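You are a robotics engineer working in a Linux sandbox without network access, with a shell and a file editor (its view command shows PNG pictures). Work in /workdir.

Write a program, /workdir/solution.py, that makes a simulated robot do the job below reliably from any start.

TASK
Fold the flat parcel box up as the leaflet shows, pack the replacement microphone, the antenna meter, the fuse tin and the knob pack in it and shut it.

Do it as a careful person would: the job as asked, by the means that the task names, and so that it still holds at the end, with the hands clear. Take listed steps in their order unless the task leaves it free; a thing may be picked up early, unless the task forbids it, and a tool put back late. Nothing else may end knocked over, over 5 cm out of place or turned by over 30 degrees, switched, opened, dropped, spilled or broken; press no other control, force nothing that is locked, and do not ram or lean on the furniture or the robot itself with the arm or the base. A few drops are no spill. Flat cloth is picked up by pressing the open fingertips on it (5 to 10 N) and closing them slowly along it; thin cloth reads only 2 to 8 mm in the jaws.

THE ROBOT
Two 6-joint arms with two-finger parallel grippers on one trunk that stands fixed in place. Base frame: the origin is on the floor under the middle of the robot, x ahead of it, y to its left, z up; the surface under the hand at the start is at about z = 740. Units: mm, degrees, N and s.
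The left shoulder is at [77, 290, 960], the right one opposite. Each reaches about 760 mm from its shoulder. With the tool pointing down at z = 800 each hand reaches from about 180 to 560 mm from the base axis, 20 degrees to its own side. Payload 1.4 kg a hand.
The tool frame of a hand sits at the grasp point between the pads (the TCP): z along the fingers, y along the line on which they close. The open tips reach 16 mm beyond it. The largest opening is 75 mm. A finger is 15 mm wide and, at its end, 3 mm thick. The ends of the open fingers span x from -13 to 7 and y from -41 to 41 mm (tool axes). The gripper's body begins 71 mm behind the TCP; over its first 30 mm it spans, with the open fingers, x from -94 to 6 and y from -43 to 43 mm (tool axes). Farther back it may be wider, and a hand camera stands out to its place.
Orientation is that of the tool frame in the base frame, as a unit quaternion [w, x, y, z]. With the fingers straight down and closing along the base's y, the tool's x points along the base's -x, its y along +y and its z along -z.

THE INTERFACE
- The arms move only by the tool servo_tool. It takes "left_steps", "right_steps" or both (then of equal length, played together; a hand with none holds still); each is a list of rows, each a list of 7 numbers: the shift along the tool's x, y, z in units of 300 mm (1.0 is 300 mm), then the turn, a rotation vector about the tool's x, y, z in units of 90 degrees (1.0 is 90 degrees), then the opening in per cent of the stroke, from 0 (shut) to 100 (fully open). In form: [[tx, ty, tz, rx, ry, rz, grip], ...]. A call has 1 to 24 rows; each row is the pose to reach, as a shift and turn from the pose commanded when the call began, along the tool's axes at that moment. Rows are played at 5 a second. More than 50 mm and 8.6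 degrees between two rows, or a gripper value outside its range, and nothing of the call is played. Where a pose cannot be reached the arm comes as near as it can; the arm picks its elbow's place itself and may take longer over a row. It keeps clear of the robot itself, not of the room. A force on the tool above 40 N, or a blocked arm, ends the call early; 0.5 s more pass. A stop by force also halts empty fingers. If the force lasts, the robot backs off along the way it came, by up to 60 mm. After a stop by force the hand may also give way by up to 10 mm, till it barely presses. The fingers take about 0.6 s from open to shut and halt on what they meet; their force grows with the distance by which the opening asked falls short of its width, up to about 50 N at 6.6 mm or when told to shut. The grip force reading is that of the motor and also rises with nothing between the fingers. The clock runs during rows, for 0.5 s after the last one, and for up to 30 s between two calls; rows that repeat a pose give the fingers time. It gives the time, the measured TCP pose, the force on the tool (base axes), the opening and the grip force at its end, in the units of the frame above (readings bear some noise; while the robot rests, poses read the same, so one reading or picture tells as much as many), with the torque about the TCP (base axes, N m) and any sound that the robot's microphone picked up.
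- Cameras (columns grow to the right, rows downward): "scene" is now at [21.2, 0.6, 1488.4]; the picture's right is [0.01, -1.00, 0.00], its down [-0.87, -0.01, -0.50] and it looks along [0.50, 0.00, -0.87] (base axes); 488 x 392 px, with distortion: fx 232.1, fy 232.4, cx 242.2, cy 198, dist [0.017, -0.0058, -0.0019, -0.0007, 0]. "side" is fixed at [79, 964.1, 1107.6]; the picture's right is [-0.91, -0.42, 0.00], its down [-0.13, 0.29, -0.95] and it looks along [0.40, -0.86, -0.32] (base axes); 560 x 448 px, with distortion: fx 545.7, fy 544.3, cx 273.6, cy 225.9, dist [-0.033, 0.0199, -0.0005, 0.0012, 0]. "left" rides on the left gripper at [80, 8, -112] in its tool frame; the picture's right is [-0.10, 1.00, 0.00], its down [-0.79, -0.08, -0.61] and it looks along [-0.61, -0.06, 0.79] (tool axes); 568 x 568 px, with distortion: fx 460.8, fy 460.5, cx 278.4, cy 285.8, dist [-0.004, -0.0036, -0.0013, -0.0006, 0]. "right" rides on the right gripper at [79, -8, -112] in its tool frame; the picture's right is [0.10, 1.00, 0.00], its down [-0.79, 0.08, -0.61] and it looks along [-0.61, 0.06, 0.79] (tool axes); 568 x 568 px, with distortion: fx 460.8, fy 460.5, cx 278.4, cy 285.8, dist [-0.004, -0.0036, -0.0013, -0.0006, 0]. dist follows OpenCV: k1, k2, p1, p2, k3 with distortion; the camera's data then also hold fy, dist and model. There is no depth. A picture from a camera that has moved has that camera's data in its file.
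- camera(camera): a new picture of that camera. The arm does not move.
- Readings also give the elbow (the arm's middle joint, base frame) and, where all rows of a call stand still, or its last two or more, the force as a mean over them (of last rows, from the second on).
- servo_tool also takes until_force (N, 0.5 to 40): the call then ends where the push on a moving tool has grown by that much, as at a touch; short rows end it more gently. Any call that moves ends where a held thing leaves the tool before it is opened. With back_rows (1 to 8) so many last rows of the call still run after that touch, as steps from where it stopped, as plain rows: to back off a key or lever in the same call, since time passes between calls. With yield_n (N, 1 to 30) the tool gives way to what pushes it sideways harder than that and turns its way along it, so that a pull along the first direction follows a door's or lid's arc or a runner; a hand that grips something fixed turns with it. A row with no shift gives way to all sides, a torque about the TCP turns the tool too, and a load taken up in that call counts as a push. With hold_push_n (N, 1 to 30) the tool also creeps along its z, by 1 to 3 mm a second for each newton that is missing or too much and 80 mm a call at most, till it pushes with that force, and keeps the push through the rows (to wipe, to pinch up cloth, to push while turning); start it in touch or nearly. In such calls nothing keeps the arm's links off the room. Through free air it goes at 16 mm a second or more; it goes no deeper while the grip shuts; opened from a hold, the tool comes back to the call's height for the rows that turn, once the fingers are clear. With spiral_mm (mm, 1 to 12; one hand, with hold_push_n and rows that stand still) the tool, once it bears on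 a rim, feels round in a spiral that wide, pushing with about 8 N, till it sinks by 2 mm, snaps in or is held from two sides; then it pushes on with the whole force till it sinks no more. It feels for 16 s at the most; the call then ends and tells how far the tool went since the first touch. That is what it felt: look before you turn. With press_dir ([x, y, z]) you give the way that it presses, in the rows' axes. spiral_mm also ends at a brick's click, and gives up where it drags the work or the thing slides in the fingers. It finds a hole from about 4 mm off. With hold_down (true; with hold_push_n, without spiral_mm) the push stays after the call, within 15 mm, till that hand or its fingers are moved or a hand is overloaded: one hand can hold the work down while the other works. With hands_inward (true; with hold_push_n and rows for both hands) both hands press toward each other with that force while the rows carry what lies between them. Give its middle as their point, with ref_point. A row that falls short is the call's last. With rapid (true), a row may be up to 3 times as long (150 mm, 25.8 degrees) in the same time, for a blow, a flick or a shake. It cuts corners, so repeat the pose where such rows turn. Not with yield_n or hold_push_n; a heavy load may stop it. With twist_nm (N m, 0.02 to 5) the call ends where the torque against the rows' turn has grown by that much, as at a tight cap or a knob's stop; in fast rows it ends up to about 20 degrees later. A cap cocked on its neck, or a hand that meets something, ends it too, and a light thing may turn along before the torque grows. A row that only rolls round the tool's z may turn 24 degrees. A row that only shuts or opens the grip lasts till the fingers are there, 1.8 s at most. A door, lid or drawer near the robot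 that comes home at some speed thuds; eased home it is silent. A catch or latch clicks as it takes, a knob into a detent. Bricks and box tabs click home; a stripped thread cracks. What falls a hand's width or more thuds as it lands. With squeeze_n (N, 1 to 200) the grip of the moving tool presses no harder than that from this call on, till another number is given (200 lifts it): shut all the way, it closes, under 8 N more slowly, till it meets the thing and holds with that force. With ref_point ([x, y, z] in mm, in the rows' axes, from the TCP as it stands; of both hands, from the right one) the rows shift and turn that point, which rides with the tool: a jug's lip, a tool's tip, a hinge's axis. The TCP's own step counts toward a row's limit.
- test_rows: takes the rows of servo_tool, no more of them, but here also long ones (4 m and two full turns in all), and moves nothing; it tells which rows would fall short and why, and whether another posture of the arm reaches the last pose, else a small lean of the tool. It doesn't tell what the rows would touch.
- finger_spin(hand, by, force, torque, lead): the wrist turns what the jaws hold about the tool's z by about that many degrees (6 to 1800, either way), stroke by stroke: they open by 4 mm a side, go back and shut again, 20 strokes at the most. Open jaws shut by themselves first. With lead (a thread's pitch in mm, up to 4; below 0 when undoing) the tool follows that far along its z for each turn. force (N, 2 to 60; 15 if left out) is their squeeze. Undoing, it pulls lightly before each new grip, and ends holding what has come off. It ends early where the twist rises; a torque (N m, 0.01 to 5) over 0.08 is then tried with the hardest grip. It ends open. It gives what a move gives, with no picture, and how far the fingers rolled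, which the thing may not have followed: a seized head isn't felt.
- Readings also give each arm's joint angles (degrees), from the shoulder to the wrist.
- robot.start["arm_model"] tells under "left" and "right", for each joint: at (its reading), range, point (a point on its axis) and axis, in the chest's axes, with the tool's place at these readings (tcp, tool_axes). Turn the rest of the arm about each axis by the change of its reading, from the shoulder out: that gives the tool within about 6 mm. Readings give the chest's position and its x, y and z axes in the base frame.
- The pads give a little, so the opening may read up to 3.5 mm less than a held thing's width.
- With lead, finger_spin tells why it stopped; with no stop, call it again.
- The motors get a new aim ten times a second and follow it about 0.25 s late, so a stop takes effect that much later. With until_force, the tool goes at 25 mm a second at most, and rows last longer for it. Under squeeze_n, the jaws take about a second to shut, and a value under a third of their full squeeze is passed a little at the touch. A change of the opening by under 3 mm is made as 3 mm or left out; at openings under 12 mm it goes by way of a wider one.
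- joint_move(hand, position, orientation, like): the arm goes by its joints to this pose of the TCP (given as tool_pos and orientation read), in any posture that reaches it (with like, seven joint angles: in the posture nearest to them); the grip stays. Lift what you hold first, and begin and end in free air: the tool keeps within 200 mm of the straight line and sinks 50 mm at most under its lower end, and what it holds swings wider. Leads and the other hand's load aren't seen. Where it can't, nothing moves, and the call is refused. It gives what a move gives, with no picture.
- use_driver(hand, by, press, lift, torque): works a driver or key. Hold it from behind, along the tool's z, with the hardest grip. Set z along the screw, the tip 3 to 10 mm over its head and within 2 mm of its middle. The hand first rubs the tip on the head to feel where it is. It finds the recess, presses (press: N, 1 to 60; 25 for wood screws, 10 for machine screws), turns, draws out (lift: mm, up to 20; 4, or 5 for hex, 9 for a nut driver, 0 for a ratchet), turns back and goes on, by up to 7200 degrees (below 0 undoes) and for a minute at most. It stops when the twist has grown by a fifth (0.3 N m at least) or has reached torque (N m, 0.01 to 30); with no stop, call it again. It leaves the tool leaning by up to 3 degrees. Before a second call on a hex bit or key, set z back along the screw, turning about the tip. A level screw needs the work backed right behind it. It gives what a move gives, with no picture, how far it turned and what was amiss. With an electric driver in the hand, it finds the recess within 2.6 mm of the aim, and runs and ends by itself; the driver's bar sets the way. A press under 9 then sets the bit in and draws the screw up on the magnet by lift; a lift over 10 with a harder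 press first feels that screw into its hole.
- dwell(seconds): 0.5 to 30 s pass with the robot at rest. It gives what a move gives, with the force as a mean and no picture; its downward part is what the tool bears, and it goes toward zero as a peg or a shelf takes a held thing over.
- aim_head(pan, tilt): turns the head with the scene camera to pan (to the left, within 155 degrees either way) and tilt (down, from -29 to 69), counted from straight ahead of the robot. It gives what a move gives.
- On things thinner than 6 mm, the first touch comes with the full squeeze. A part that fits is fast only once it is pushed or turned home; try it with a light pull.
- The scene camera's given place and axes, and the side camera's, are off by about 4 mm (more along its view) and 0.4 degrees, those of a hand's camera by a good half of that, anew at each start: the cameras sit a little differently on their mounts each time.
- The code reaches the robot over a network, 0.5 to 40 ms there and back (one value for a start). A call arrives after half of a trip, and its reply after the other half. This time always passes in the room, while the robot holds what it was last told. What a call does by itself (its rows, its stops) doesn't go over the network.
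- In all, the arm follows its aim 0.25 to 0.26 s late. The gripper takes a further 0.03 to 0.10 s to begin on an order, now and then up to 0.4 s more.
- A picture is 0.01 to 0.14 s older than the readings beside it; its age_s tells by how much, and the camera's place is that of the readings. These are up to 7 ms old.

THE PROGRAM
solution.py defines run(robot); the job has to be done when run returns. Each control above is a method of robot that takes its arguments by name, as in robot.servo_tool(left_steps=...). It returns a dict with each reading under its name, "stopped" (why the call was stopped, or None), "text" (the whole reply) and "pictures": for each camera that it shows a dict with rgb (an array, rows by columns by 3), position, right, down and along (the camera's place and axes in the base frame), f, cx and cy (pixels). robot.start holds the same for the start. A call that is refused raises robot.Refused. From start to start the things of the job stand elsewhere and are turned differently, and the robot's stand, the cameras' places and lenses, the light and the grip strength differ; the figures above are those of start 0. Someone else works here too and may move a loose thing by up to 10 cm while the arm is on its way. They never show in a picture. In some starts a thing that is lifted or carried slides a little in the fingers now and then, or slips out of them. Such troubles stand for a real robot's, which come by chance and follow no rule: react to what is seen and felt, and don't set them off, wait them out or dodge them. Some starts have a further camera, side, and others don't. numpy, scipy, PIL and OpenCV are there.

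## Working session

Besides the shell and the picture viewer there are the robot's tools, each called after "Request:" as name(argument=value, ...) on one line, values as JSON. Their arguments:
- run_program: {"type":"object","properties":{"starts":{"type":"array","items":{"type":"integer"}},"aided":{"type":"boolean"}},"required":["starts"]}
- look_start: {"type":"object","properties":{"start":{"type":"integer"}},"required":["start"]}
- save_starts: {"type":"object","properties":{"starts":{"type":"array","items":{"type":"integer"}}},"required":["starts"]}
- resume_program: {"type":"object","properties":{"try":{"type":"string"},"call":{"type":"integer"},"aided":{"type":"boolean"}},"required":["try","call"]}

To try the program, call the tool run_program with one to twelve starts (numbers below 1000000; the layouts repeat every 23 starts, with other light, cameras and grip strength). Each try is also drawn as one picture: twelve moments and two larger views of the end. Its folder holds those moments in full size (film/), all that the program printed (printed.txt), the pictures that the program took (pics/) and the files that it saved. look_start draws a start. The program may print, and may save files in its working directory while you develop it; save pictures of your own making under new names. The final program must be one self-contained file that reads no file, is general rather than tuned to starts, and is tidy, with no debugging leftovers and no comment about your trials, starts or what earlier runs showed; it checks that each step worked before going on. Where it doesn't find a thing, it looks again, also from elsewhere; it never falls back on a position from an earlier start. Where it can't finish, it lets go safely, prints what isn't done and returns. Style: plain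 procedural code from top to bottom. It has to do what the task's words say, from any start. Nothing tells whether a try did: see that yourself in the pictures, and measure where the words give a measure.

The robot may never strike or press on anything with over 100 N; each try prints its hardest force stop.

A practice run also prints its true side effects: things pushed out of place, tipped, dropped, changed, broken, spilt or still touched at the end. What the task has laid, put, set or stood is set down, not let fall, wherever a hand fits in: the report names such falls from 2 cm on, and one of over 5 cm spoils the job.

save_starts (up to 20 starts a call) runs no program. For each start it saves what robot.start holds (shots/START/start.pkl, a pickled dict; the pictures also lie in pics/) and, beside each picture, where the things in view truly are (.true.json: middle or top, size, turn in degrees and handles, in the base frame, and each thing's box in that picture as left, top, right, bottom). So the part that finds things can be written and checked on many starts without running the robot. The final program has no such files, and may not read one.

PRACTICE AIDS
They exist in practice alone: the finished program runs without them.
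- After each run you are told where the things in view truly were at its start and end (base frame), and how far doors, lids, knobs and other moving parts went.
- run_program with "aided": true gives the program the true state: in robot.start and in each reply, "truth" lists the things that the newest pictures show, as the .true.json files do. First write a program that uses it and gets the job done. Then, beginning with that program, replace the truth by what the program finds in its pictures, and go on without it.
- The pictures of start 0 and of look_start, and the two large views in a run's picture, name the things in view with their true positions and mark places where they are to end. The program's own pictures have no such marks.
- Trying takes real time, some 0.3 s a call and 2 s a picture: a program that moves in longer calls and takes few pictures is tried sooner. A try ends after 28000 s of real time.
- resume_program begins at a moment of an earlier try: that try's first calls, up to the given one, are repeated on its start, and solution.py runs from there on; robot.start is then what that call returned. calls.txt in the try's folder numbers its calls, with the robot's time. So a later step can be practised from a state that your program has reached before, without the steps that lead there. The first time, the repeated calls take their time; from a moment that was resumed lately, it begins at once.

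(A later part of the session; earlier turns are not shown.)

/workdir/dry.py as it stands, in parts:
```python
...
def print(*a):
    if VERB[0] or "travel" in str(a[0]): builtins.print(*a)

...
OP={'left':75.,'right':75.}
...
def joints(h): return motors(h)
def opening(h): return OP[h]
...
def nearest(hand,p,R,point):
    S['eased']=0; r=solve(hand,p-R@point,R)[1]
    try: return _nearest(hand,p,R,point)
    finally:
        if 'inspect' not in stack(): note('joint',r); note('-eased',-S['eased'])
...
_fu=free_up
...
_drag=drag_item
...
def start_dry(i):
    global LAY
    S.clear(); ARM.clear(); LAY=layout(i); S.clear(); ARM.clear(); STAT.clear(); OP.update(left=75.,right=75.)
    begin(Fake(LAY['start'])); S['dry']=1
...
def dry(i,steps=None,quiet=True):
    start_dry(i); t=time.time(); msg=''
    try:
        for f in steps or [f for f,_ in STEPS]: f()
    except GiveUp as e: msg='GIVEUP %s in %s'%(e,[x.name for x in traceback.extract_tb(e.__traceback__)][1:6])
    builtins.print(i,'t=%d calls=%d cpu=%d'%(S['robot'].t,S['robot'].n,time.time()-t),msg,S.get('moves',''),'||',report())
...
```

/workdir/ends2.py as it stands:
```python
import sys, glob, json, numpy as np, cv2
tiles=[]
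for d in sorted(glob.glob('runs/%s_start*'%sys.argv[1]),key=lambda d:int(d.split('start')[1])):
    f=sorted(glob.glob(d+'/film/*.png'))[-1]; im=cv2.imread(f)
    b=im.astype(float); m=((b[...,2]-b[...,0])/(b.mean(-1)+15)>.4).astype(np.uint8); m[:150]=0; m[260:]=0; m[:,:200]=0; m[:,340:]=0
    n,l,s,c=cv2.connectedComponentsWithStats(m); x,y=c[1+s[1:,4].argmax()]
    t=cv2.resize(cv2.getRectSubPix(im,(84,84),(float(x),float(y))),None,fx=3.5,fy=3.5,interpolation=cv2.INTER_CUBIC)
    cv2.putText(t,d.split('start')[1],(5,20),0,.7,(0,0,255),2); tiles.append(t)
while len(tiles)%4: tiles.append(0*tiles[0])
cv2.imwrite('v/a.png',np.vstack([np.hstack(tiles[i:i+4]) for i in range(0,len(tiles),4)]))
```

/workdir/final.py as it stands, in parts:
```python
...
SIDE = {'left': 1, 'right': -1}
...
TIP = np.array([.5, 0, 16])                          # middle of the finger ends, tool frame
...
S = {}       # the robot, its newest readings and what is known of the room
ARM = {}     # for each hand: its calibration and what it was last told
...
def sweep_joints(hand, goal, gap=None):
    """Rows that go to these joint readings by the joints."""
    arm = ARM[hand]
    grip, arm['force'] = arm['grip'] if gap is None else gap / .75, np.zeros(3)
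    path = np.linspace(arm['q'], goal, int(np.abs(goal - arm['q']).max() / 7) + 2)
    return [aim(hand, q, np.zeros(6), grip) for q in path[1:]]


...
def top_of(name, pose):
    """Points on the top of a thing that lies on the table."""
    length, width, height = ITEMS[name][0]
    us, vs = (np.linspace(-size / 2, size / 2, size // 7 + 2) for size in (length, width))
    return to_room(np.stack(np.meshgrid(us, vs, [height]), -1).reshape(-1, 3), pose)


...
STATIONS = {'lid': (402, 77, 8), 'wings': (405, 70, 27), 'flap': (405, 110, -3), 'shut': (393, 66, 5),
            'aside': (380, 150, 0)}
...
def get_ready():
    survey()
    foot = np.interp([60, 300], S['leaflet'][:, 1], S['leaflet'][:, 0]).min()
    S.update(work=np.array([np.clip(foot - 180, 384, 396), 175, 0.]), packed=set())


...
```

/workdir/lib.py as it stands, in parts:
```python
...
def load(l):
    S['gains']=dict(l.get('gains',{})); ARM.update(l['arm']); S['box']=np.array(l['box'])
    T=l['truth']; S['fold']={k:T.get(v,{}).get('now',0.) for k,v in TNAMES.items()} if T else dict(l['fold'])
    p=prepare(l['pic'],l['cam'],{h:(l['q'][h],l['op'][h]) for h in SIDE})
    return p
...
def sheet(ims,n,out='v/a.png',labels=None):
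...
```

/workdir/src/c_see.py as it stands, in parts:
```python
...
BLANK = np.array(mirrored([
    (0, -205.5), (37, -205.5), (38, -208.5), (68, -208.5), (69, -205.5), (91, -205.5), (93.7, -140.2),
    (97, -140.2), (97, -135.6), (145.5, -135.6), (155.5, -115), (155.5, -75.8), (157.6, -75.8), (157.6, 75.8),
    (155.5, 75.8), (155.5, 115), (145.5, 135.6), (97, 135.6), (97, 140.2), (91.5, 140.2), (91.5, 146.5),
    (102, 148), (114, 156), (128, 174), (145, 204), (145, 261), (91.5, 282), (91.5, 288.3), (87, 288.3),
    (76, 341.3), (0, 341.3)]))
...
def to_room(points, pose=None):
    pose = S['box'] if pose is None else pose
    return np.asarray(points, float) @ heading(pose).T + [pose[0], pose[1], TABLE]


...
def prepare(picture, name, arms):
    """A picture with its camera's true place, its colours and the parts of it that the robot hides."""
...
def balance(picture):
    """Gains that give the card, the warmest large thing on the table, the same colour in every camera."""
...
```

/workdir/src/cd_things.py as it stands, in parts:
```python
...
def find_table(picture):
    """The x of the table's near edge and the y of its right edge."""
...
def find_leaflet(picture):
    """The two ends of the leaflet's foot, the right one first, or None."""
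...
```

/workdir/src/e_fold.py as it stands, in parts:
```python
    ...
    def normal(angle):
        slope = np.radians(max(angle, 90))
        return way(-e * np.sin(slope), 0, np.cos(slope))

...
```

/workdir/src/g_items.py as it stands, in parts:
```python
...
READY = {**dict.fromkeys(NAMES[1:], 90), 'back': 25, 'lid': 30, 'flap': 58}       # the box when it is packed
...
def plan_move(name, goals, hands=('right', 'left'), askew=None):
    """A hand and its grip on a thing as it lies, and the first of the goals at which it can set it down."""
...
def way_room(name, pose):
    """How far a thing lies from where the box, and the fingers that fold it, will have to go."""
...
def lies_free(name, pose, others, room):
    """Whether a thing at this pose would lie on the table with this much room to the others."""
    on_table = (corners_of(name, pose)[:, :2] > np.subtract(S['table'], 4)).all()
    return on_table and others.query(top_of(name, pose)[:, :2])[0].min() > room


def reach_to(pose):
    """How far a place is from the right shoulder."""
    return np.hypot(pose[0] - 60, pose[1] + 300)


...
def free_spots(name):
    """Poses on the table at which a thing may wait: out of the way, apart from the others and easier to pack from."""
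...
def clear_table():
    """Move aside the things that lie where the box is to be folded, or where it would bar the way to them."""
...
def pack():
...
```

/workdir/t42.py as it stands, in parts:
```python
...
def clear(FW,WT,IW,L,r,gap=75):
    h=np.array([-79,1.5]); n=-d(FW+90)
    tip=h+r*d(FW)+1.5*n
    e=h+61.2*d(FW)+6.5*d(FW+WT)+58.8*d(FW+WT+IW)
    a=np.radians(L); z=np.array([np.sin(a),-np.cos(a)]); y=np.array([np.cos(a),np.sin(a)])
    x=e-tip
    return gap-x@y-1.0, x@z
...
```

View /workdir/runs/069_start243/film.png

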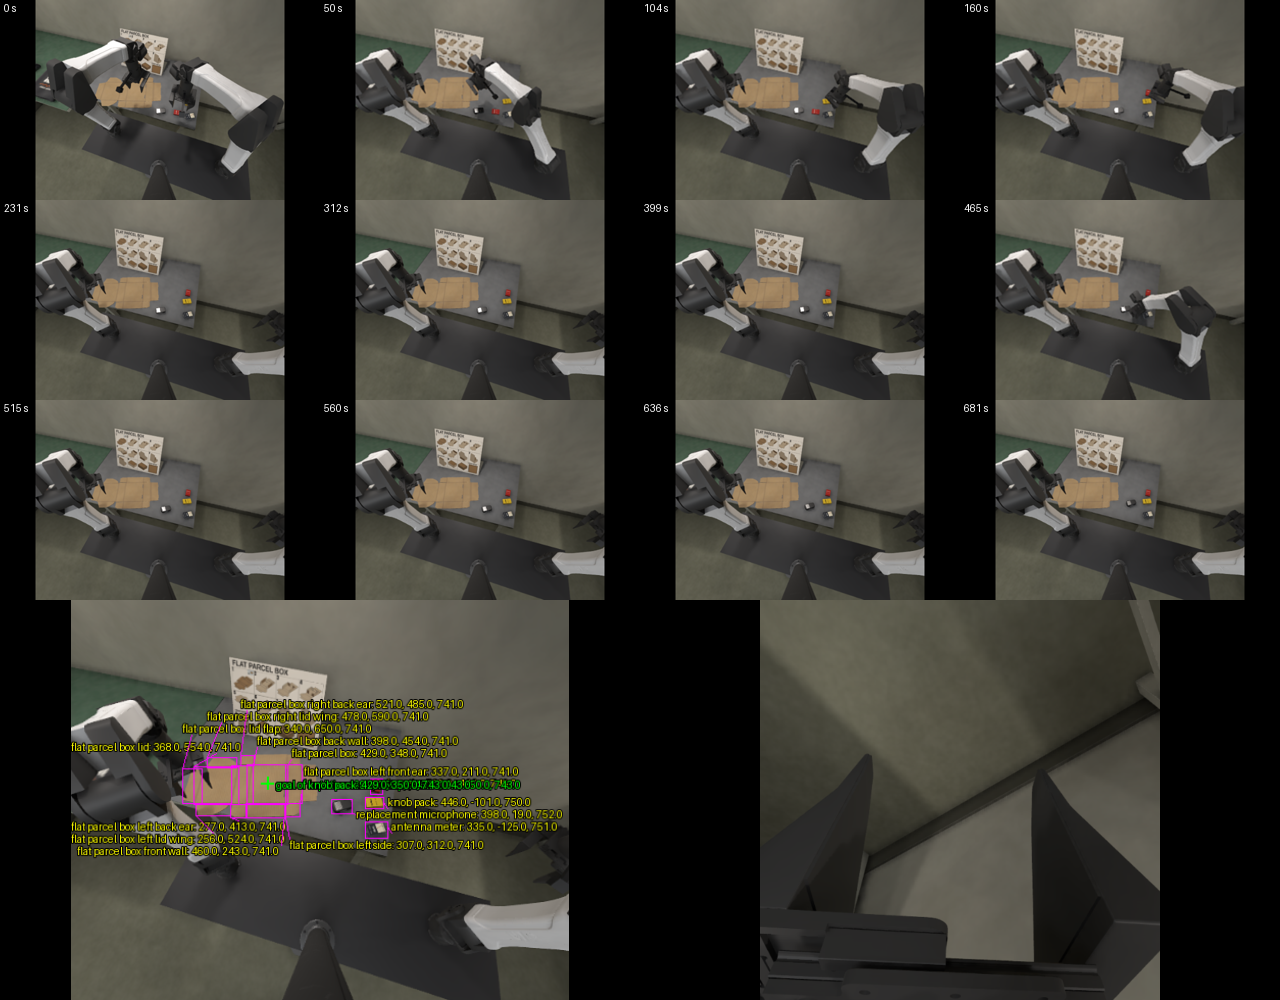

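```bash
cd /workdir; cat lib.py | head -60; cat runs/069_start243/pics/132_scene.json | head -c 900; echo; cat dry.py
```

```text
import glob
exec(''.join(open(f).read() for f in ['/workdir/src/a_kin.py','/workdir/src/b_move.py','/workdir/src/c_see.py','/workdir/src/cc_track.py','/workdir/src/cd_things.py']+sorted(glob.glob('/workdir/src/[d-z]_*.py'))))
import pickle,json,time,sys
from PIL import Image
np.set_printoptions(precision=2,suppress=True,linewidth=200)
TNAMES = {'front': 'front wall', 'top': 'wall top', 'inner': 'inner wall', 'back': 'back wall', 'lid': 'lid', 'flap': 'lid flap'}
for _e, _n in (('near', 'left'), ('far', 'right')):
    TNAMES.update({_e + ' side': _n + ' side', _e + ' wing': _n + ' lid wing', _e + ' front ear': _n + ' front ear', _e + ' back ear': _n + ' back ear'})
def load(l):
    S['gains']=dict(l.get('gains',{})); ARM.update(l['arm']); S['box']=np.array(l['box'])
    T=l['truth']; S['fold']={k:T.get(v,{}).get('now',0.) for k,v in TNAMES.items()} if T else dict(l['fold'])
    p=prepare(l['pic'],l['cam'],{h:(l['q'][h],l['op'][h]) for h in SIDE})
    return p
def overlay(p,camera,pose,fold,scale=1):
    im=cv2.resize(p['rgb'],None,fx=scale,fy=scale,interpolation=cv2.INTER_CUBIC).copy()
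    h=cv2.resize(p['hidden'],None,fx=scale,fy=scale,interpolation=cv2.INTER_NEAREST)
    cv2.drawContours(im,cv2.findContours(h,cv2.RETR_LIST,cv2.CHAIN_APPROX_NONE)[0],-1,(0,120,255),1)
    m=visible_marks(p,camera,panel_frames(pose,fold),fold,MARK_PANEL>=0)
    for at,ac,b,line,rim in zip(m['at'],m['across'],m['band'],m['line'],m['rim']):
        a=((at+.5)*scale-.5); c=a+ac*b*scale
        cv2.circle(im,tuple(np.round(a).astype(int).tolist()),1,(255,0,255) if line else (0,255,0) if rim else (0,255,255),-1)
        if b>1: cv2.circle(im,tuple(np.round(c).astype(int).tolist()),1,(255,0,0),-1)
    return im
def sheet(ims,n,out='v/a.png',labels=None):
    H=max(i.shape[0] for i in ims); W=max(i.shape[1] for i in ims)
    im=np.zeros((((len(ims)-1)//n+1)*H,n*W,3),np.uint8)
    for i,t in enumerate(ims):
        t=np.ascontiguousarray(t)
        if labels: cv2.putText(t,labels[i],(2,14),0,.5,(255,255,0),1)
        im[i//n*H:i//n*H+t.shape[0],i%n*W:i%n*W+t.shape[1]]=t
    Image.fromarray(im).save(out)
{"position": [16.7, 16.8, 1486.1], "right": [0.2599, -0.9656, 0.0], "down": [-0.8529, -0.2295, -0.4688], "along": [0.4527, 0.1218, -0.8833], "f": 201.8, "cx": 242.2, "cy": 198.0, "fy": 202.1, "dist": [0.017, -0.0058, -0.0019, -0.0007, 0], "model": "radial", "age_s": 0.098}
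exec(open("/workdir/lib.py").read())
import inspect as _insp, builtins, traceback, os
TN={'replacement microphone':'microphone','antenna meter':'antenna meter','fuse tin':'fuse tin','knob pack':'knob pack'}
def layout(i):
    f='v/lay%d.pkl'%i
    if os.path.exists(f): return pickle.load(open(f,'rb'))
    s=pickle.load(open(f'shots/{i}/start.pkl','rb'))
    class R: start=s
    begin(R)
    p=prepare(s['pictures']['scene'],'scene',{h:(joints(h),opening(h)) for h in SIDE})
    T={}
    for cam in ('side','left','right','scene'):
        if os.path.exists(f'shots/{i}/pics/000_{cam}.true.json'): T.update({t['name']:t for t in json.load(open(f'shots/{i}/pics/000_{cam}.true.json'))['things']})
    b=T['flat parcel box']; S['box']=np.r_[b['centre'][:2],b['yaw']]
    L=T.get('box leaflet')
    s.pop('pictures')
    d=dict(start=s,box=S['box'],table=find_table(p),L=L,items={n:np.r_[T[k]['centre'][:2],T[k]['yaw']+90] for k,n in TN.items()},seen=find_leaflet(p))
    pickle.dump(d,open(f,'wb')); return d
STAT={}; VERB=[0]
def print(*a):
    if VERB[0] or "travel" in str(a[0]): builtins.print(*a)

def stack():
    f=sys._getframe(); out=[]
    while f: out.append(f.f_code.co_name); f=f.f_back
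    return out
TOP=('learn_arms','clear_table','slide_blank','pinch_side','sweep_side','hold_down','fold_ear','pinch_up','roll_front','lift_front','crease_top','seat_front','carry_box','raise_lid','fold_wing','fold_flap','pack','shut_lid','fold_front','park')
def tag():
    s=stack(); t=[n for n in s if n in TOP]
    return (t[-1] if t and t[-1] in ('slide_blank','raise_lid','clear_table','pack') else t[0] if t else 'other')+('.t' if 'travel' in s else '')
def note(key,v):
    d=STAT.setdefault(tag(),{}); d[key]=min(d.get(key,999),v)
class Fake:
    class Refused(Exception): pass
    def __init__(s,start): s.start=start; s.t=0; s.n=0
    def servo_tool(s,**a):
        s.t+=.5+.2*max(len(v) for k,v in a.items() if 'steps' in k); s.n+=1
        return dict(stopped=None,t=s.t,heard='click, click' if 'seat_front' in stack() else '')
    def dwell(s,seconds): s.t+=seconds; return dict(stopped=None,t=s.t)
    def aim_head(s,**a): return {}
OP={'left':75.,'right':75.}
_motors=motors
def motors(h): return ARM[h]['q'] if 'q' in ARM.get(h,{}) and S.get('dry') else _motors(h)
def joints(h): return motors(h)
def opening(h): return OP[h]
_play=play; _nearest=nearest
def nearest(hand,p,R,point):
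    S['eased']=0; r=solve(hand,p-R@point,R)[1]
    try: return _nearest(hand,p,R,point)
    finally:
        if 'inspect' not in stack(): note('joint',r); note('-eased',-S['eased'])
def play(plans,**o):
    st_=stack()
    for h,rows in plans.items():
        g=rows[-1][1]*.75
        if g>0: OP[h]=g
        elif OP[h]>0 and not S.get('held'+h):
            fr=sys._getframe()
            while fr and fr.f_code.co_name not in ('grab','shift_item','pinch_up','roll_front','take_side','seat_front'): fr=fr.f_back
            if fr is None or 'travel' in st_: OP[h]=0.
            elif fr.f_code.co_name=='seat_front': OP[h]=9.
            elif fr.f_code.co_name=='take_side': OP[h]=2.8
            elif fr.f_code.co_name=='pinch_up': OP[h]=fr.f_locals['width']
            elif fr.f_code.co_name=='roll_front': OP[h]=9. if 'lean' in fr.f_locals and 'angle' in fr.f_locals and fr.f_locals['angle']>150 else 0.
            else: OP[h]=fr.f_locals['width']
        S['held'+h]=g==0
        if S.get('leaflet') is not None:
            pts=leaflet_points(); its=[top_of(n,q) for n,q in S['items'].items()]
            for row in rows[::2]+rows[-1:]:
                p,R=true_pose(h,row[2]); p=p+R@TIP
                m,r=balls(h,row[2],OP[h]); note('leaf',(cKDTree(pts).query(m)[0]-r).min())
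                hull=(HULL[HULL[:,2]<0]-TIP)@R.T+p; note('table',hull[:,2].min()-TABLE); note('stand',stand_room(h,row[0],OP[h]))
                if its and 'shift_item' not in st_: note('items',hand_room(p,R,OP[h],np.vstack(its)) if hull[:,2].min()<TABLE+80 or p[2]<TABLE+60 else 60)
                if 'travel' in st_ and S.get('deep'): note('box',(cKDTree(obstacles()).query(m)[0]-r).min())
    S['room']=999
    try: return _play(plans,**o)
    finally: note('arms',S['room'])
def st(h,t='',point=TIP):
    if VERB[0]: print(t,h,heading().T@(where(h,point)-place(0,0,0)),ARM[h]['q'].round(),OP[h])
def look(camera,ranges=None,spread=5,picture=None):
    S['robot'].t+=3; S['lost']=False
    if 'front' in (ranges or {}):
        S['lifts']=S.get('lifts',0)+1
    if 'inner' in (ranges or {}) and S['fold']['inner']>5: S['fold']['inner']=7
    if 'flap' in (ranges or {}) and 'fold_flap' in stack() and S['fold']['flap']>50: S['fold'].update(back=25,lid=33,flap=55)
    return True
def mark(n): pass
_fu=free_up
def free_up(n):
    builtins.print('   free_up',n); return _fu(n)
_drag=drag_item
def drag_item(n):
    r=_drag(n); builtins.print('   drag',n,r); return r
_shift=shift_item
def shift_item(n,g):
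    a=S['items'][n].copy(); c=plan_move(n,g); r=_shift(n,g)
    if not floor_under(g[0]): S['moves']=S.get('moves','')+' %s%s:%s%s'%('P' if S['fold']['front']>0 else '',n[0],c[0][0],str(c[1]).replace(' ','') if c[1][0]%180 or c[1][2] else '')
    elif c[1][0]%180 or c[1][2]: S['moves']=S.get('moves','')+' IN%s%s'%(n[0],str(c[1]).replace(' ',''))
    return r
def settle(hand,point=TIP,within=1): S['robot'].t+=2
def sight(hand,name,reach=35,picture=None): return True
def photo(n): return {'hidden':np.zeros(1)}
def blot(*a): pass
def spot_items(*a): return {}
def match_item(picture,name,c,*a): return c,1.
def find_items(names):
    for h in SIDE: park(h)
    for n in names: S['items'].setdefault(n,LAY['items'][n])
    return True
def survey():
    play({hand: sweep_joints(hand, nearest(hand, *rest_pose(hand), TIP), 75) for hand in SIDE})
    S['box']=LAY['box'].copy(); x=max(to_room(np.c_[BLANK,0*BLANK[:,0]])[:,0].max()+25,555)
    S.update(table=LAY['table'],leaflet=LAY.get('leaflet',np.array([[x,S['box'][1]-130],[x,S['box'][1]+290]])),pan=15)
def start_dry(i):
    global LAY
    S.clear(); ARM.clear(); LAY=layout(i); S.clear(); ARM.clear(); STAT.clear(); OP.update(left=75.,right=75.)
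    begin(Fake(LAY['start'])); S['dry']=1
LIM={'joint':0,'-eased':-.1,'leaf':25,'table':12,'stand':16,'items':1,'arms':13,'box':8}
def report(lim=LIM):
    return ' | '.join(t+' '+' '.join('%s=%d'%(k,v) for k,v in d.items() if v<lim[k]) for t,d in STAT.items() if any(v<lim[k] for k,v in d.items()))
def snap(): return pickle.dumps(({k:v for k,v in S.items()},ARM,OP))
def back(s):
    a,b,c=pickle.loads(s); S.clear(); S.update(a); ARM.update(b); OP.update(c); STAT.clear()
def dry(i,steps=None,quiet=True):
    start_dry(i); t=time.time(); msg=''
    try:
        for f in steps or [f for f,_ in STEPS]: f()
    except GiveUp as e: msg='GIVEUP %s in %s'%(e,[x.name for x in traceback.extract_tb(e.__traceback__)][1:6])
    builtins.print(i,'t=%d calls=%d cpu=%d'%(S['robot'].t,S['robot'].n,time.time()-t),msg,S.get('moves',''),'||',report())
if __name__=='__main__':
    for i in map(int,sys.argv[1:]): dry(i)
```

```bash
cd /workdir; cat > t60.py <<'P'
exec(open("/workdir/dry.py").read().split("if __name__")[0])
import lib as L
def pic(run,n):
    j=json.load(open('runs/%s/pics/%s.json'%(run,n))); j['rgb']=np.array(Image.open('runs/%s/pics/%s.png'%(run,n)).convert('RGB')); return j
start_dry(13); get_ready(); builtins.print('dry table',S['table'],S['leaflet'],S['work'],S['items'])
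arms={h:(joints(h),opening(h)) for h in SIDE}
raw=pic('069_start243','003_scene'); balance(prepare(raw,'scene',arms)); p=prepare(raw,'scene',arms)
builtins.print('seen table',find_table(p),find_leaflet(p))
S['table']=find_table(p); S['leaflet']=find_leaflet(p); foot = np.interp([60, 300], S['leaflet'][:, 1], S['leaflet'][:, 0]).min(); S['work'][0]=np.clip(foot-180,384,396)
S['items']={k:v.copy() for k,v in LAY['items'].items()}
builtins.print({n:round(way_room(n,q)) for n,q in S['items'].items()})
for n in ('fuse tin','microphone'):
    sp=free_spots(n); builtins.print(n,len(sp),np.array(sp[::2])[:40].round().tolist(),plan_move(n,sp,askew=0))
S['items']['fuse tin']=np.array([530,-100,0.])
n='microphone'; sp=free_spots(n); builtins.print(n,len(sp),np.array(sp[::2])[:40].round().tolist(),plan_move(n,sp,askew=4))
ims=[cv2.resize(pic('069_start243',n)['rgb'][100:290,140:390],None,fx=2.5,fy=2.5,interpolation=cv2.INTER_CUBIC) for n in ('083_scene','132_scene','157_scene','436_scene')]
sheet(ims,2)
P
python t60.py
```

```text
dry table (np.float64(261.0), np.float64(-178.0)) [[674.53 212.  ]
 [686.98 635.  ]] [396. 175.   0.] {}
seen table (np.float64(258.0), np.float64(-175.0)) [[666.43 206.  ]
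 [680.45 629.  ]]
{'microphone': -99, 'antenna meter': 23, 'fuse tin': -51, 'knob pack': 20}
fuse tin 64 [[533.0, -76.0, 0.0], [533.0, -64.0, 0.0], [548.0, -124.0, 0.0], [548.0, -112.0, 0.0], [548.0, -100.0, 0.0], [548.0, -88.0, 0.0], [548.0, -76.0, 0.0], [548.0, -64.0, 0.0], [548.0, -52.0, 0.0], [563.0, -124.0, 0.0], [563.0, -112.0, 0.0], [563.0, -100.0, 0.0], [533.0, -76.0, 30.0], [563.0, -76.0, 0.0], [548.0, -112.0, 30.0], [578.0, -124.0, 0.0], [578.0, -100.0, 0.0], [578.0, -76.0, 0.0], [563.0, -112.0, 30.0], [563.0, -88.0, 30.0], [563.0, -76.0, 30.0], [563.0, -52.0, 30.0], [563.0, -40.0, 30.0], [533.0, -100.0, 30.0], [518.0, -64.0, 30.0], [578.0, -136.0, 0.0], [548.0, -148.0, 0.0], [518.0, -76.0, 30.0], [578.0, -148.0, 0.0], [563.0, -148.0, 30.0], [533.0, -148.0, 30.0], [593.0, -148.0, 30.0]] ('right', (180, 8, 0), 62, array([ 533., -148.,   30.]))
microphone 64 [[548.0, -76.0, 0.0], [548.0, -64.0, 0.0], [548.0, -88.0, 0.0], [563.0, -124.0, 0.0], [563.0, -112.0, 0.0], [563.0, -100.0, 0.0], [563.0, -88.0, 0.0], [563.0, -76.0, 0.0], [563.0, -64.0, 0.0], [563.0, -52.0, 0.0], [548.0, -112.0, 0.0], [548.0, -124.0, 0.0], [578.0, -124.0, 0.0], [578.0, -100.0, 0.0], [578.0, -76.0, 0.0], [563.0, -124.0, 30.0], [563.0, -88.0, 30.0], [593.0, -112.0, 0.0], [563.0, -52.0, 30.0], [533.0, -64.0, 30.0], [578.0, -100.0, 30.0], [578.0, -64.0, 30.0], [593.0, -112.0, 30.0], [578.0, -136.0, 0.0], [533.0, -76.0, 30.0], [578.0, -136.0, 30.0], [533.0, -88.0, 0.0], [548.0, -148.0, 0.0], [533.0, -124.0, 0.0], [548.0, -136.0, 30.0], [518.0, -64.0, 30.0], [563.0, -40.0, 0.0]] ('right', (180, 8, 0), 72, array([ 533., -124.,    0.]))
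microphone 2 [[563.0, -40.0, 0.0]] None
```

View /workdir/v/a.png

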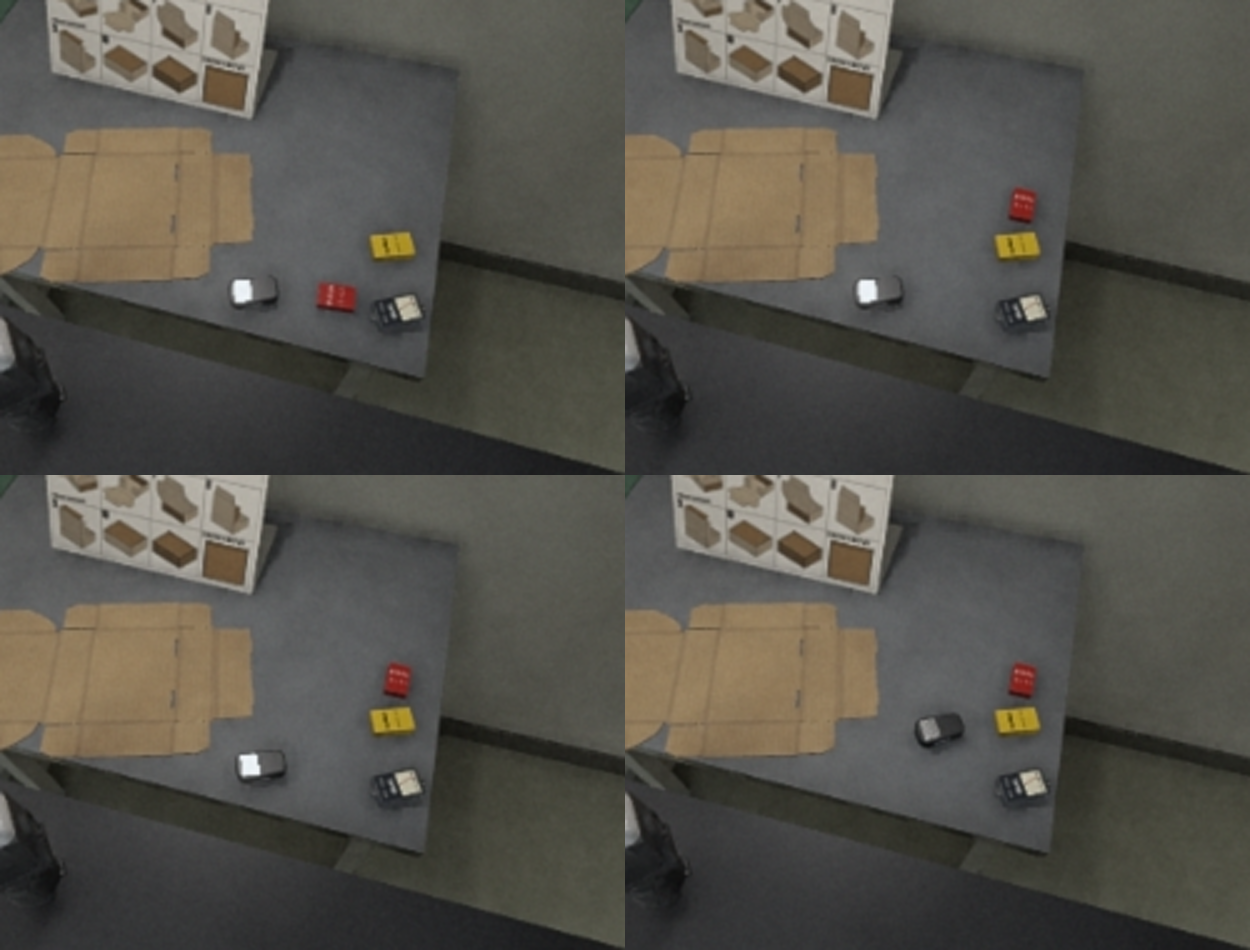

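```bash
cd /workdir; cat > t61.py <<'P'
exec(open("/workdir/dry.py").read().split("if __name__")[0])
# jittered layouts: clear_table and pack in the model
def print(*a): pass
_p=builtins.print
EV=[]
def free_up(n): EV.append('free_up'); return _fu(n)
def drag_item(n):
    r=_drag(n); EV.append('DRAG' if r else 'nodrag'); return r
def note(*a): pass
def play(plans,**o):
    for h,rows in plans.items():
        g=rows[-1][1]*.75
        if g>0: OP[h]=g
        elif OP[h]>0 and not S.get('held'+h):
            fr=sys._getframe()
            while fr and fr.f_code.co_name not in ('grab','shift_item'): fr=fr.f_back
            OP[h]=0. if fr is None else fr.f_locals['width']
        S['held'+h]=g==0; ARM[h].update(told=rows[-1][0],grip=rows[-1][1])
    return True
def travel(hand,p,R,gap=None,point=TIP):
    return play({hand:sweep_joints(hand,nearest(hand,p,R,point),gap)})
def case(i,seed):
    start_dry(i); rng=np.random.default_rng(seed*100+i); EV.clear()
    get_ready()
    S['table']=tuple(np.array(S['table'])+rng.normal(0,4,2)); S['box']=S['box']+rng.normal(0,[3,3,.5])
    its={k:v+rng.normal(0,[3,3,2]) for k,v in LAY['items'].items()}
    hull=cv2.convexHull(to_room(np.c_[BLANK,0*BLANK[:,0]])[:,:2].astype(np.float32))
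    def ok(n,q):
        o=cKDTree(np.vstack([top_of(m,p) for m,p in its.items() if m!=n])[:,:2])
        return lies_free(n,q,o,12) and max(cv2.pointPolygonTest(hull,tuple(map(float,c[:2])),True) for c in top_of(n,q))<-8 and reach_to(q)<max(660,reach_to(its[n]))
    for n in (list(its) if seed%3==2 else [rng.choice(list(its))] if seed%3==1 else []):
        for _ in range(50):
            a=rng.uniform(0,2*np.pi); q=its[n]+np.r_[rng.uniform(20,100 if seed%3==1 else 60)*np.array([np.cos(a),np.sin(a)]),rng.uniform(-30,30) if seed%3==1 else rng.uniform(-180,180)]
            if ok(n,q): its[n]=q; break
    LAY['items']=its; t=time.time(); msg='ok'
    S['items']={k:v.copy() for k,v in its.items()}
    try:
        clear_table()
        S['box']=np.array(STATIONS['shut'],float); S['fold']=dict(READY)
        pack()
    except GiveUp as e: msg='GIVEUP %s'%e
    return '%d/%d %s cpu=%d %s |%s'%(i,seed,msg,time.time()-t,' '.join(EV),S.get('moves',''))
if __name__=='__main__':
    for a in sys.argv[1:]:
        if '/' in a: _p(case(*map(int,a.split('/'))),flush=True)
        else:
            for i in range(23): _p(case(i,int(a)),flush=True)
P
(time (python t61.py 0 1 2 > v/j1.txt 2>&1 & python t61.py 3 4 5 > v/j2.txt 2>&1; wait)) 2>&1 | grep real; cat v/j1.txt v/j2.txt | wc -l; cat v/j1.txt v/j2.txt | grep -E "GIVEUP|DRAG|drag|Error|free_up" | cut -c1-200
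```

```text
real	2m40.871s
138
14/0 ok cpu=6 free_up | m:r k:r f:l f:r(194,40,0) Pa:r(14,45,0)
14/1 ok cpu=5 free_up | m:r k:r f:l f:r Pa:r(14,45,0)
14/2 ok cpu=8 free_up | k:r m:r a:r(-14,34,6) Pf:l(27,45,0)
22/2 ok cpu=5 free_up | m:r f:r f:r f:r f:r f:r INf(180,20,-6) Pk:r(-27,40,12)
1/3 ok cpu=3 free_up | a:r k:r Pf:r
14/3 ok cpu=5 free_up | m:r k:r f:l f:r Pa:r(14,45,-6)
22/3 ok cpu=7 free_up | m:r f:r(-14,40,0) k:l(27,40,-12) Pk:r(27,34,0)
14/4 ok cpu=6 free_up | m:r k:r f:l f:r a:r(14,40,-12) Pa:r(14,34,0)
22/4 ok cpu=6 free_up | m:r f:r(0,24,6) k:l(27,45,-6) Pk:r(27,34,0)
6/5 ok cpu=4 free_up | Pk:r(166,45,6)
```

```bash
cd /workdir && cmp solution.py final.py && cmp solution.py old/final_1700.py && echo same && wc solution.py && python ends2.py 069 && ls src
```

```text
same
  2371  15143 112012 solution.py
a_kin.py
b_move.py
c_see.py
cc_track.py
cd_things.py
d_survey.py
dbg.py
e_fold.py
f_lid.py
g_items.py
z_run.py
```

```bash
cd /workdir && cat src/g_items.py
```

```text
# ---------------------------------------------------------------- handling the things

PAD = np.array([-2., 0, 8])         # the point between the pads that holds a thing's middle
OVER = 82.                          # how high a thing is lifted to pass over the box's walls
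SLOTS = {'antenna meter': (38, 30), 'fuse tin': (-51, 32), 'knob pack': (46, -25), 'microphone': (-41, -23)}
READY = {**dict.fromkeys(NAMES[1:], 90), 'back': 25, 'lid': 30, 'flap': 58}       # the box when it is packed
GRIPS = sorted(((side + twist, pitch, roll) for side in (0, 180) for twist in (0, -14, 14, -27, 27)
                for pitch in (0, 8, 16, 20, 24, 28, 34, 40, 45, -10, -20, -28) for roll in (0, -6, 6, -12, 12)),
               key=lambda grip: abs((grip[0] + 90) % 180 - 90) / 2 + abs(grip[1] - 8) / 4 + grip[2] ** 2 / 6)


def grip_pose(name, pose, spin, pitch, roll=0):
    """The fingertips' place and the tool's axes for holding a thing that lies at this pose."""
    R = rot(Z, pose[2] + spin) @ rot(X, roll) @ rot(Y, pitch) @ frame(-Z, X)
    height = max(ITEMS[name][0][2] / 2 + 2, 11 + 28 * np.sin(np.radians(abs(roll))))
    return to_room((floor_under(pose) + height) * Z, pose) + R @ (TIP - PAD), R


def aloft(p, R, inside):
    """Where a held thing is carried: clear of the other things or, to go in or out of the box, of its walls."""
    return p + 45 * Z - inside * (OVER - 45) * R[:, 2] / -R[2, 2]


def workable(hand, name, pose, grip, gap, points, room):
    """Whether a hand gets to a thing at this pose with this grip, and away again."""
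    p, R = grip_pose(name, pose, *grip)
    stops = (p, p + OVER * Z) if floor_under(pose) else (p, p - 65 * R[:, 2], aloft(p, R, False), aloft(p, R, True))
    return all(room_at(hand, at, R) > 4 for at in stops) and hand_room(p, R, gap, points) > room


def plan_move(name, goals, hands=('right', 'left'), askew=None):
    """A hand and its grip on a thing as it lies, and the first of the goals at which it can set it down."""
    pose, points, width = S['items'][name], obstacles(name), ITEMS[name][0][1]
    if askew is None:
        askew = 1 if goals and floor_under(goals[0]) and not floor_under(pose) else 4
    for hand in hands:
        tried = set()
        for spin, pitch, roll in GRIPS:
            if abs((spin + 90) % 180 - 90) / 14 + abs(roll) / 6 > askew:
                continue
            gap = width + 9 if floor_under(pose) else 75 if spin % 180 or roll else width + 24
            if (spin // 90 in (1, 2), pitch) in tried or not workable(
                    hand, name, pose, (spin, pitch, roll), gap, points, -3 if floor_under(pose) else 3):
                continue
            tried.add((spin // 90 in (1, 2), pitch))
            for goal in goals:
                spare, room = (5, -3) if floor_under(goal) else (18, 6)
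                if workable(hand, name, goal, (round(spin / 180) * 180, pitch), width + spare, points, room):
                    return hand, (spin, pitch, roll), gap, goal
    return None


def sight(hand, name, reach=35, picture=None):
    """Find a thing in a hand's picture, near where it is thought to be. It may be its like, or have tipped over."""
    picture, pose = picture or photo(hand), S['items'][name]
    skip = picture['hidden'].copy()
    for other in S['packed']:
        blot(picture, skip, corners_of(other, S['items'][other], -4))
    fit = lambda other, shape=None: fit_item(picture, other, pose, reach, skip, floor_under(pose), shape)
    names = [other for other in DARK if other not in S['packed']] if name in DARK and not floor_under(pose) else []
    fits = {other: fit(other) for other in {name, *names}}
    best = max(fits, key=lambda other: fits[other][1] + .05 * (other == name))
    found, score = fits[best]
    least = .5 if name in DARK else .75
    sighted(name, best, found, score)
    for shape in postures(name) if score < 1.2 * least or ITEMS[name] != SHAPES[name] else []:
        at, match = fit(name, shape)
        print('   posture', shape[0], shape[2] is not None, at, round(match, 2))
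        if match > max(least, score) + .1 * (shape != SHAPES[name]):
            best, found, score, ITEMS[name] = name, at, match, shape
    if score < least or any(np.linalg.norm((found - S['items'][other])[:2]) < 28 for other in S['packed']):
        return False
    S['items'][name], S['items'][best] = S['items'][best], found
    return best == name


def shift_item(name, goals):
    """Take a thing and set it down at one of the goals. Tells whether it is still known where it is."""
    hover, hands = None, ('right', 'left')
    for _ in range(5):
        choice = plan_move(name, goals, hands)
        if choice is None:
            return hover is not None
        hand, grip, gap, goal = choice
        p, R = grip_pose(name, S['items'][name], *grip)
        if (hover and hand == hands[0] and np.linalg.norm(p - hover[0]) < 14
                and np.linalg.norm(turn_of(R @ hover[1].T)) < 16):
            break
        hover, hands = (p, R), (hand, *set(SIDE) - {hand})
        park(hands[1])
        travel(hand, p + OVER * Z if floor_under(S['items'][name]) else p - 65 * R[:, 2], R, gap)
        settle(hand, within=3)
        if not sight(hand, name):
            return False
    else:
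        return True
    move(hand, (p + 60 * Z if floor_under(S['items'][name]) else p - 35 * R[:, 2], R), gap=gap, step=20)
    settle(hand, within=2)
    move(hand, (p, R), step=8, rest=1)
    st(hand, 'around %s %s' % (name, grip))
    held, width = np.linalg.norm((where(hand) - p) / [8, 8, 11]) < 1, ITEMS[name][0][1]
    if held:
        move(hand, (p - 28 * np.sin(np.radians(abs(grip[2]))) * Z, R), gap=0, squeeze=25, rows=2, rest=3)
        st(hand, 'took')
        held = width - 10 < opening(hand) < width + (3 if floor_under(goal) else 9) and carry_item(hand, name, grip, goal)
    if held:
        move(hand, (where(hand), None))
    move(hand, (None, None), gap=min(75, max(opening(hand), width - 4) + (9 if held and floor_under(goal) else 18)), rest=2)
    p, R = true_pose(hand, ARM[hand]['q'])
    p = p + R @ TIP
    move(hand, (p + 30 * Z, R), step=8)
    move(hand, (p + OVER * Z if floor_under(goal) and held else p + 30 * Z - 45 * R[:, 2], R), step=20)
    move(hand, (None, None), gap=75)
    settle(hand, within=3)
    picture = photo(hand)
    found = sight(hand, name, 30, picture)
    if found and held and floor_under(goal):
        look(hand, picture=picture)
    return found


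def carry_item(hand, name, grip, goal):
    """Lift a held thing, bring it to its goal and set it down. Tells whether it stayed in the fingers."""
    start, inside = S['items'][name], floor_under(goal) > 0
    kept = lambda: opening(hand) > ITEMS[name][0][1] - 10
    p, R = grip_pose(name, start, *grip)
    high = max(0, (where(hand) - grip_pose(name, start, *grip[:2])[0])[2] - 2)
    move(hand, (p + 10 * Z, R), step=5, rest=2)
    if kept():
        stops = [p + OVER * Z] if floor_under(start) else [aloft(p, R, False), aloft(p, R, inside)]
        move(hand, *[(stop, R) for stop in stops], step=15)
    if not kept():
        return False
    pose = lambda goal: grip_pose(name, goal, round(grip[0] / 180) * 180, grip[1])
    p, R = pose(goal)
    play({hand: sweep_joints(hand, nearest(hand, p + (OVER if inside else 45) * Z, R, TIP))})
    settle(hand, within=2)
    st(hand, 'over')
    S['items'][name] = goal
    if not kept():
        return False
    if inside:
        slot, picture = in_box(goal), photo(hand)
        blot(picture, picture['hidden'], corners_of(name, goal, 8) + (where(hand) - p)[2] * Z)
        look(hand, picture=picture)
        S['items'][name] = from_box(*slot)
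        p, R = pose(S['items'][name])
    move(hand, (p + (70 if inside else 32) * Z, R), step=15)
    settle(hand, within=1.5)
    move(hand, (p + (12 + high) * Z, R), step=10)
    move(hand, (p + (1 + high) * Z, R), step=3, rest=1)
    st(hand, 'down')
    return kept()


def way_room(name, pose):
    """How far a thing lies from where the box, and the fingers that fold it, will have to go."""
    stations = np.linspace(S['box'], S['work'], 6)
    shapes = [to_room(np.c_[BLANK, np.zeros(len(BLANK))], pose)[:, :2] for pose in stations] + [[(345, -56), (410, -56)]]
    hull = cv2.convexHull(np.vstack(shapes).astype(np.float32))
    corners = corners_of(name, pose)[:4, :2]
    rim = np.vstack([np.linspace(a, b, 4, endpoint=False) for a, b in zip(corners, np.roll(corners, 1, 0))])
    return -max(cv2.pointPolygonTest(hull, tuple(point), True) for point in rim)


def lies_free(name, pose, others, room):
    """Whether a thing at this pose would lie on the table with this much room to the others."""
    on_table = (corners_of(name, pose)[:, :2] > np.subtract(S['table'], 4)).all()
    return on_table and others.query(top_of(name, pose)[:, :2])[0].min() > room


def reach_to(pose):
    """How far a place is from the right shoulder."""
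    return np.hypot(pose[0] - 60, pose[1] + 300)


def slots(name):
    return [from_box(*SLOTS[name], flip) for flip in (0, 180)]


def packable(name, pose):
    """Whether a thing at this pose could be packed with a square grip, once the box stands folded."""
    now = {key: S[key] for key in ('box', 'fold', 'items')}
    S.update(box=np.array(STATIONS['shut'], float), fold=READY, items={name: pose})
    choice = plan_move(name, slots(name), ('right',), 0)
    S.update(now)
    return choice is not None


def free_spots(name):
    """Poses on the table at which a thing may wait: out of the way, apart from the others and easier to pack from."""
    (near, right), now = S['table'], S['items'][name]
    others = [top_of(other, pose) for other, pose in S['items'].items() if other != name]
    others = cKDTree(np.vstack(others + [leaflet_points()])[:, :2])
    spots = []
    for x in np.arange(max(near + 35, 270), 640, 15):
        for y in np.arange(20, max(right + 25, -330), -12):
            reach = reach_to((x, y))
            for yaw in (0, 30, 60, 90, -30) if reach < 470 else (0, 30) if reach < 570 else (
                    (0, -20) if reach < min(630, reach_to(now) - 40) else ()):
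                pose = np.array([x, y, yaw], float)
                if lies_free(name, pose, others, 16) and way_room(name, pose) > 20:
                    room = others.query(top_of(name, pose)[:, :2])[0].min()
                    cost = abs(reach - 400) / 12 + 50 * (reach >= 570) + abs(yaw) / 10 + np.hypot(*(pose - now)[:2]) / 25
                    spots.append((cost - min(room, 36) - min(x - near, y - right, 50) / 2, pose))
    spots = [pose for cost, pose in sorted(spots, key=lambda spot: spot[0])]
    spots = sorted(spots[:12] + spots[12::len(spots) // 30 + 1], key=lambda pose: not packable(name, pose))
    return [pose + [0, 0, flip] for pose in spots for flip in (0, 180)]


def drag_item(name):
    """Press the shut fingertips on a thing that cannot be taken where it lies and draw it to a better place."""
    hand, points = 'right', obstacles(name)
    top = lambda: to_room(ITEMS[name][0][2] * Z, S['items'][name])
    others = cKDTree(points[points[:, 2] < TABLE + 70, :2])
    toward = unit(np.r_[np.subtract((440, -170), top()[:2]), 0])
    shifts = [length * rot(Z, angle) @ toward for length in (90, 50) for angle in (0, -25, 25, -50, 50, -75, 75)]
    shifts = [shift for shift in shifts if all(
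        lies_free(name, S['items'][name] + share * shift, others, 8 * share) for share in (.3, .6, 1))]
    axes = [leaning(hand, top(), spin, pitch) for pitch in (15, 25, 35, 42, 50, 0, -15) for spin in (90, -90, 0)]
    axes = [R for R in axes for shift in shifts[:1] if all(
        room_at(hand, p, R) > 5 and hand_room(p, R, 0, points) > 4 for p in (top(), top() + 50 * Z, top() + shift))]
    if floor_under(S['items'][name]) or not axes:
        return False
    park('left')
    travel(hand, top() + 50 * Z, axes[0], 0)
    settle(hand, within=3)
    if sight(hand, name):
        move(hand, (top() + 14 * Z, None), step=15)
        settle(hand, within=2)
        p = touch_down(hand, top(), 5)
        st(hand, 'drag')
        move(hand, (p + shifts[0], None), step=5, force=2 * unit(shifts[0]) - 5 * Z)
        st(hand, 'dragged')
        lift_off(hand)
        S['items'][name] = S['items'][name] + shifts[0]
    find_loose()
    return True


def find_in_box(name):
    S['items'][name] = S['box'].copy()
    pose = viewpoint('right', place(0, 0, 0), 0, 20, 0, 270)
    if pose and travel('right', *pose, 75) and sight('right', name, 75):
        return True
    del S['items'][name]
    return False


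def find_tipped(name):
    for shape in postures(name)[::-1]:
        ITEMS[name] = shape
        if find_items([name]):
            return True
    return False


def find_loose():
    """Find the things that are not packed yet: on the table, else in the box, tipped over or behind the box."""
    names = [name for name in ITEMS if name not in S['packed']]
    find_items(names)
    for name in names:
        if name in S['items'] or find_in_box(name) or find_tipped(name):
            continue
        if S['fold']['front'] < 45 or abs(S['box'][1] - STATIONS['aside'][1]) < 30:
            raise GiveUp('the %s was not found' % name)
        put_box('aside')
        find_loose()
        move_aside(name)
        put_box('shut')


def move_aside(name, askew=4):
    """Take a thing to a free spot. Tells whether there was a way to try."""
    spots = free_spots(name)
    if plan_move(name, spots, askew=askew) is None:
        return False
    if not shift_item(name, spots):
        find_loose()
    return True


def clear_table():
    """Move aside the things that lie where the box is to be folded, or where it would bar the way to them."""
    for attempt in range(14):
        find_loose()
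        names = sorted(ITEMS, key=lambda name: S['items'][name][1])
        barring = [name for name in names if way_room(name, S['items'][name]) < 14]
        awkward = [name for name in names if name not in barring and attempt < 5 and not packable(name, S['items'][name])]
        if any(any([move_aside(name, askew) for name in barring + awkward]) for askew in (0, 1, 4)):
            continue
        if not barring:
            return
        if not any(drag_item(name) for name in barring):
            break
    raise GiveUp('there is no room to fold the box')


def lies_packed(name):
    """Whether a thing lies in the box, clear of where the lid's wings and flap will go."""
    corners = (corners_of(name, S['items'][name]) - place(0, 0, 0)) @ heading()
    return (np.abs(corners[:, 0]) < 89).all() and (np.abs(corners[:, 1] - 4) < 67).all()


def lies_neatly(name):
    u, v, yaw = in_box(S['items'][name]) - [*SLOTS[name], 0]
    return max(abs(u), abs(v)) < 8 and abs((yaw + 90) % 180 - 90) < 12


def free_up(names):
    """Bring one of these things to a better place, with the box out of the way if need be."""
    if any(move_aside(name) for name in names):
        return True
    put_box('aside')
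    moved = any(move_aside(name) for name in names) or any(drag_item(name) for name in names)
    put_box('shut')
    return moved


def pack():
    find_loose()
    tries = dict.fromkeys(SLOTS, 0)
    for _ in range(20):
        loose = sorted((name for name in SLOTS if name not in S['packed']), key=lambda name: -floor_under(S['items'][name]))
        if not loose:
            park('right')
            strays = spot_items(photo('scene'), list(ITEMS))
            if not strays:
                return
            S['items'].update(strays)
            S['packed'] -= set(strays)
            continue
        name = next((name for name in loose if plan_move(name, slots(name), ('right',))), None)
        if name is None:
            if not free_up(loose):
                break
        elif not shift_item(name, slots(name)):
            find_loose()
        for name in [name for name in loose if floor_under(S['items'][name])]:
            tries[name] += 1
            if lies_packed(name) and (lies_neatly(name) or tries[name] > 2 or not plan_move(name, slots(name), ('right',))):
                S['packed'].add(name)
    raise GiveUp('not all the things could be packed')
```

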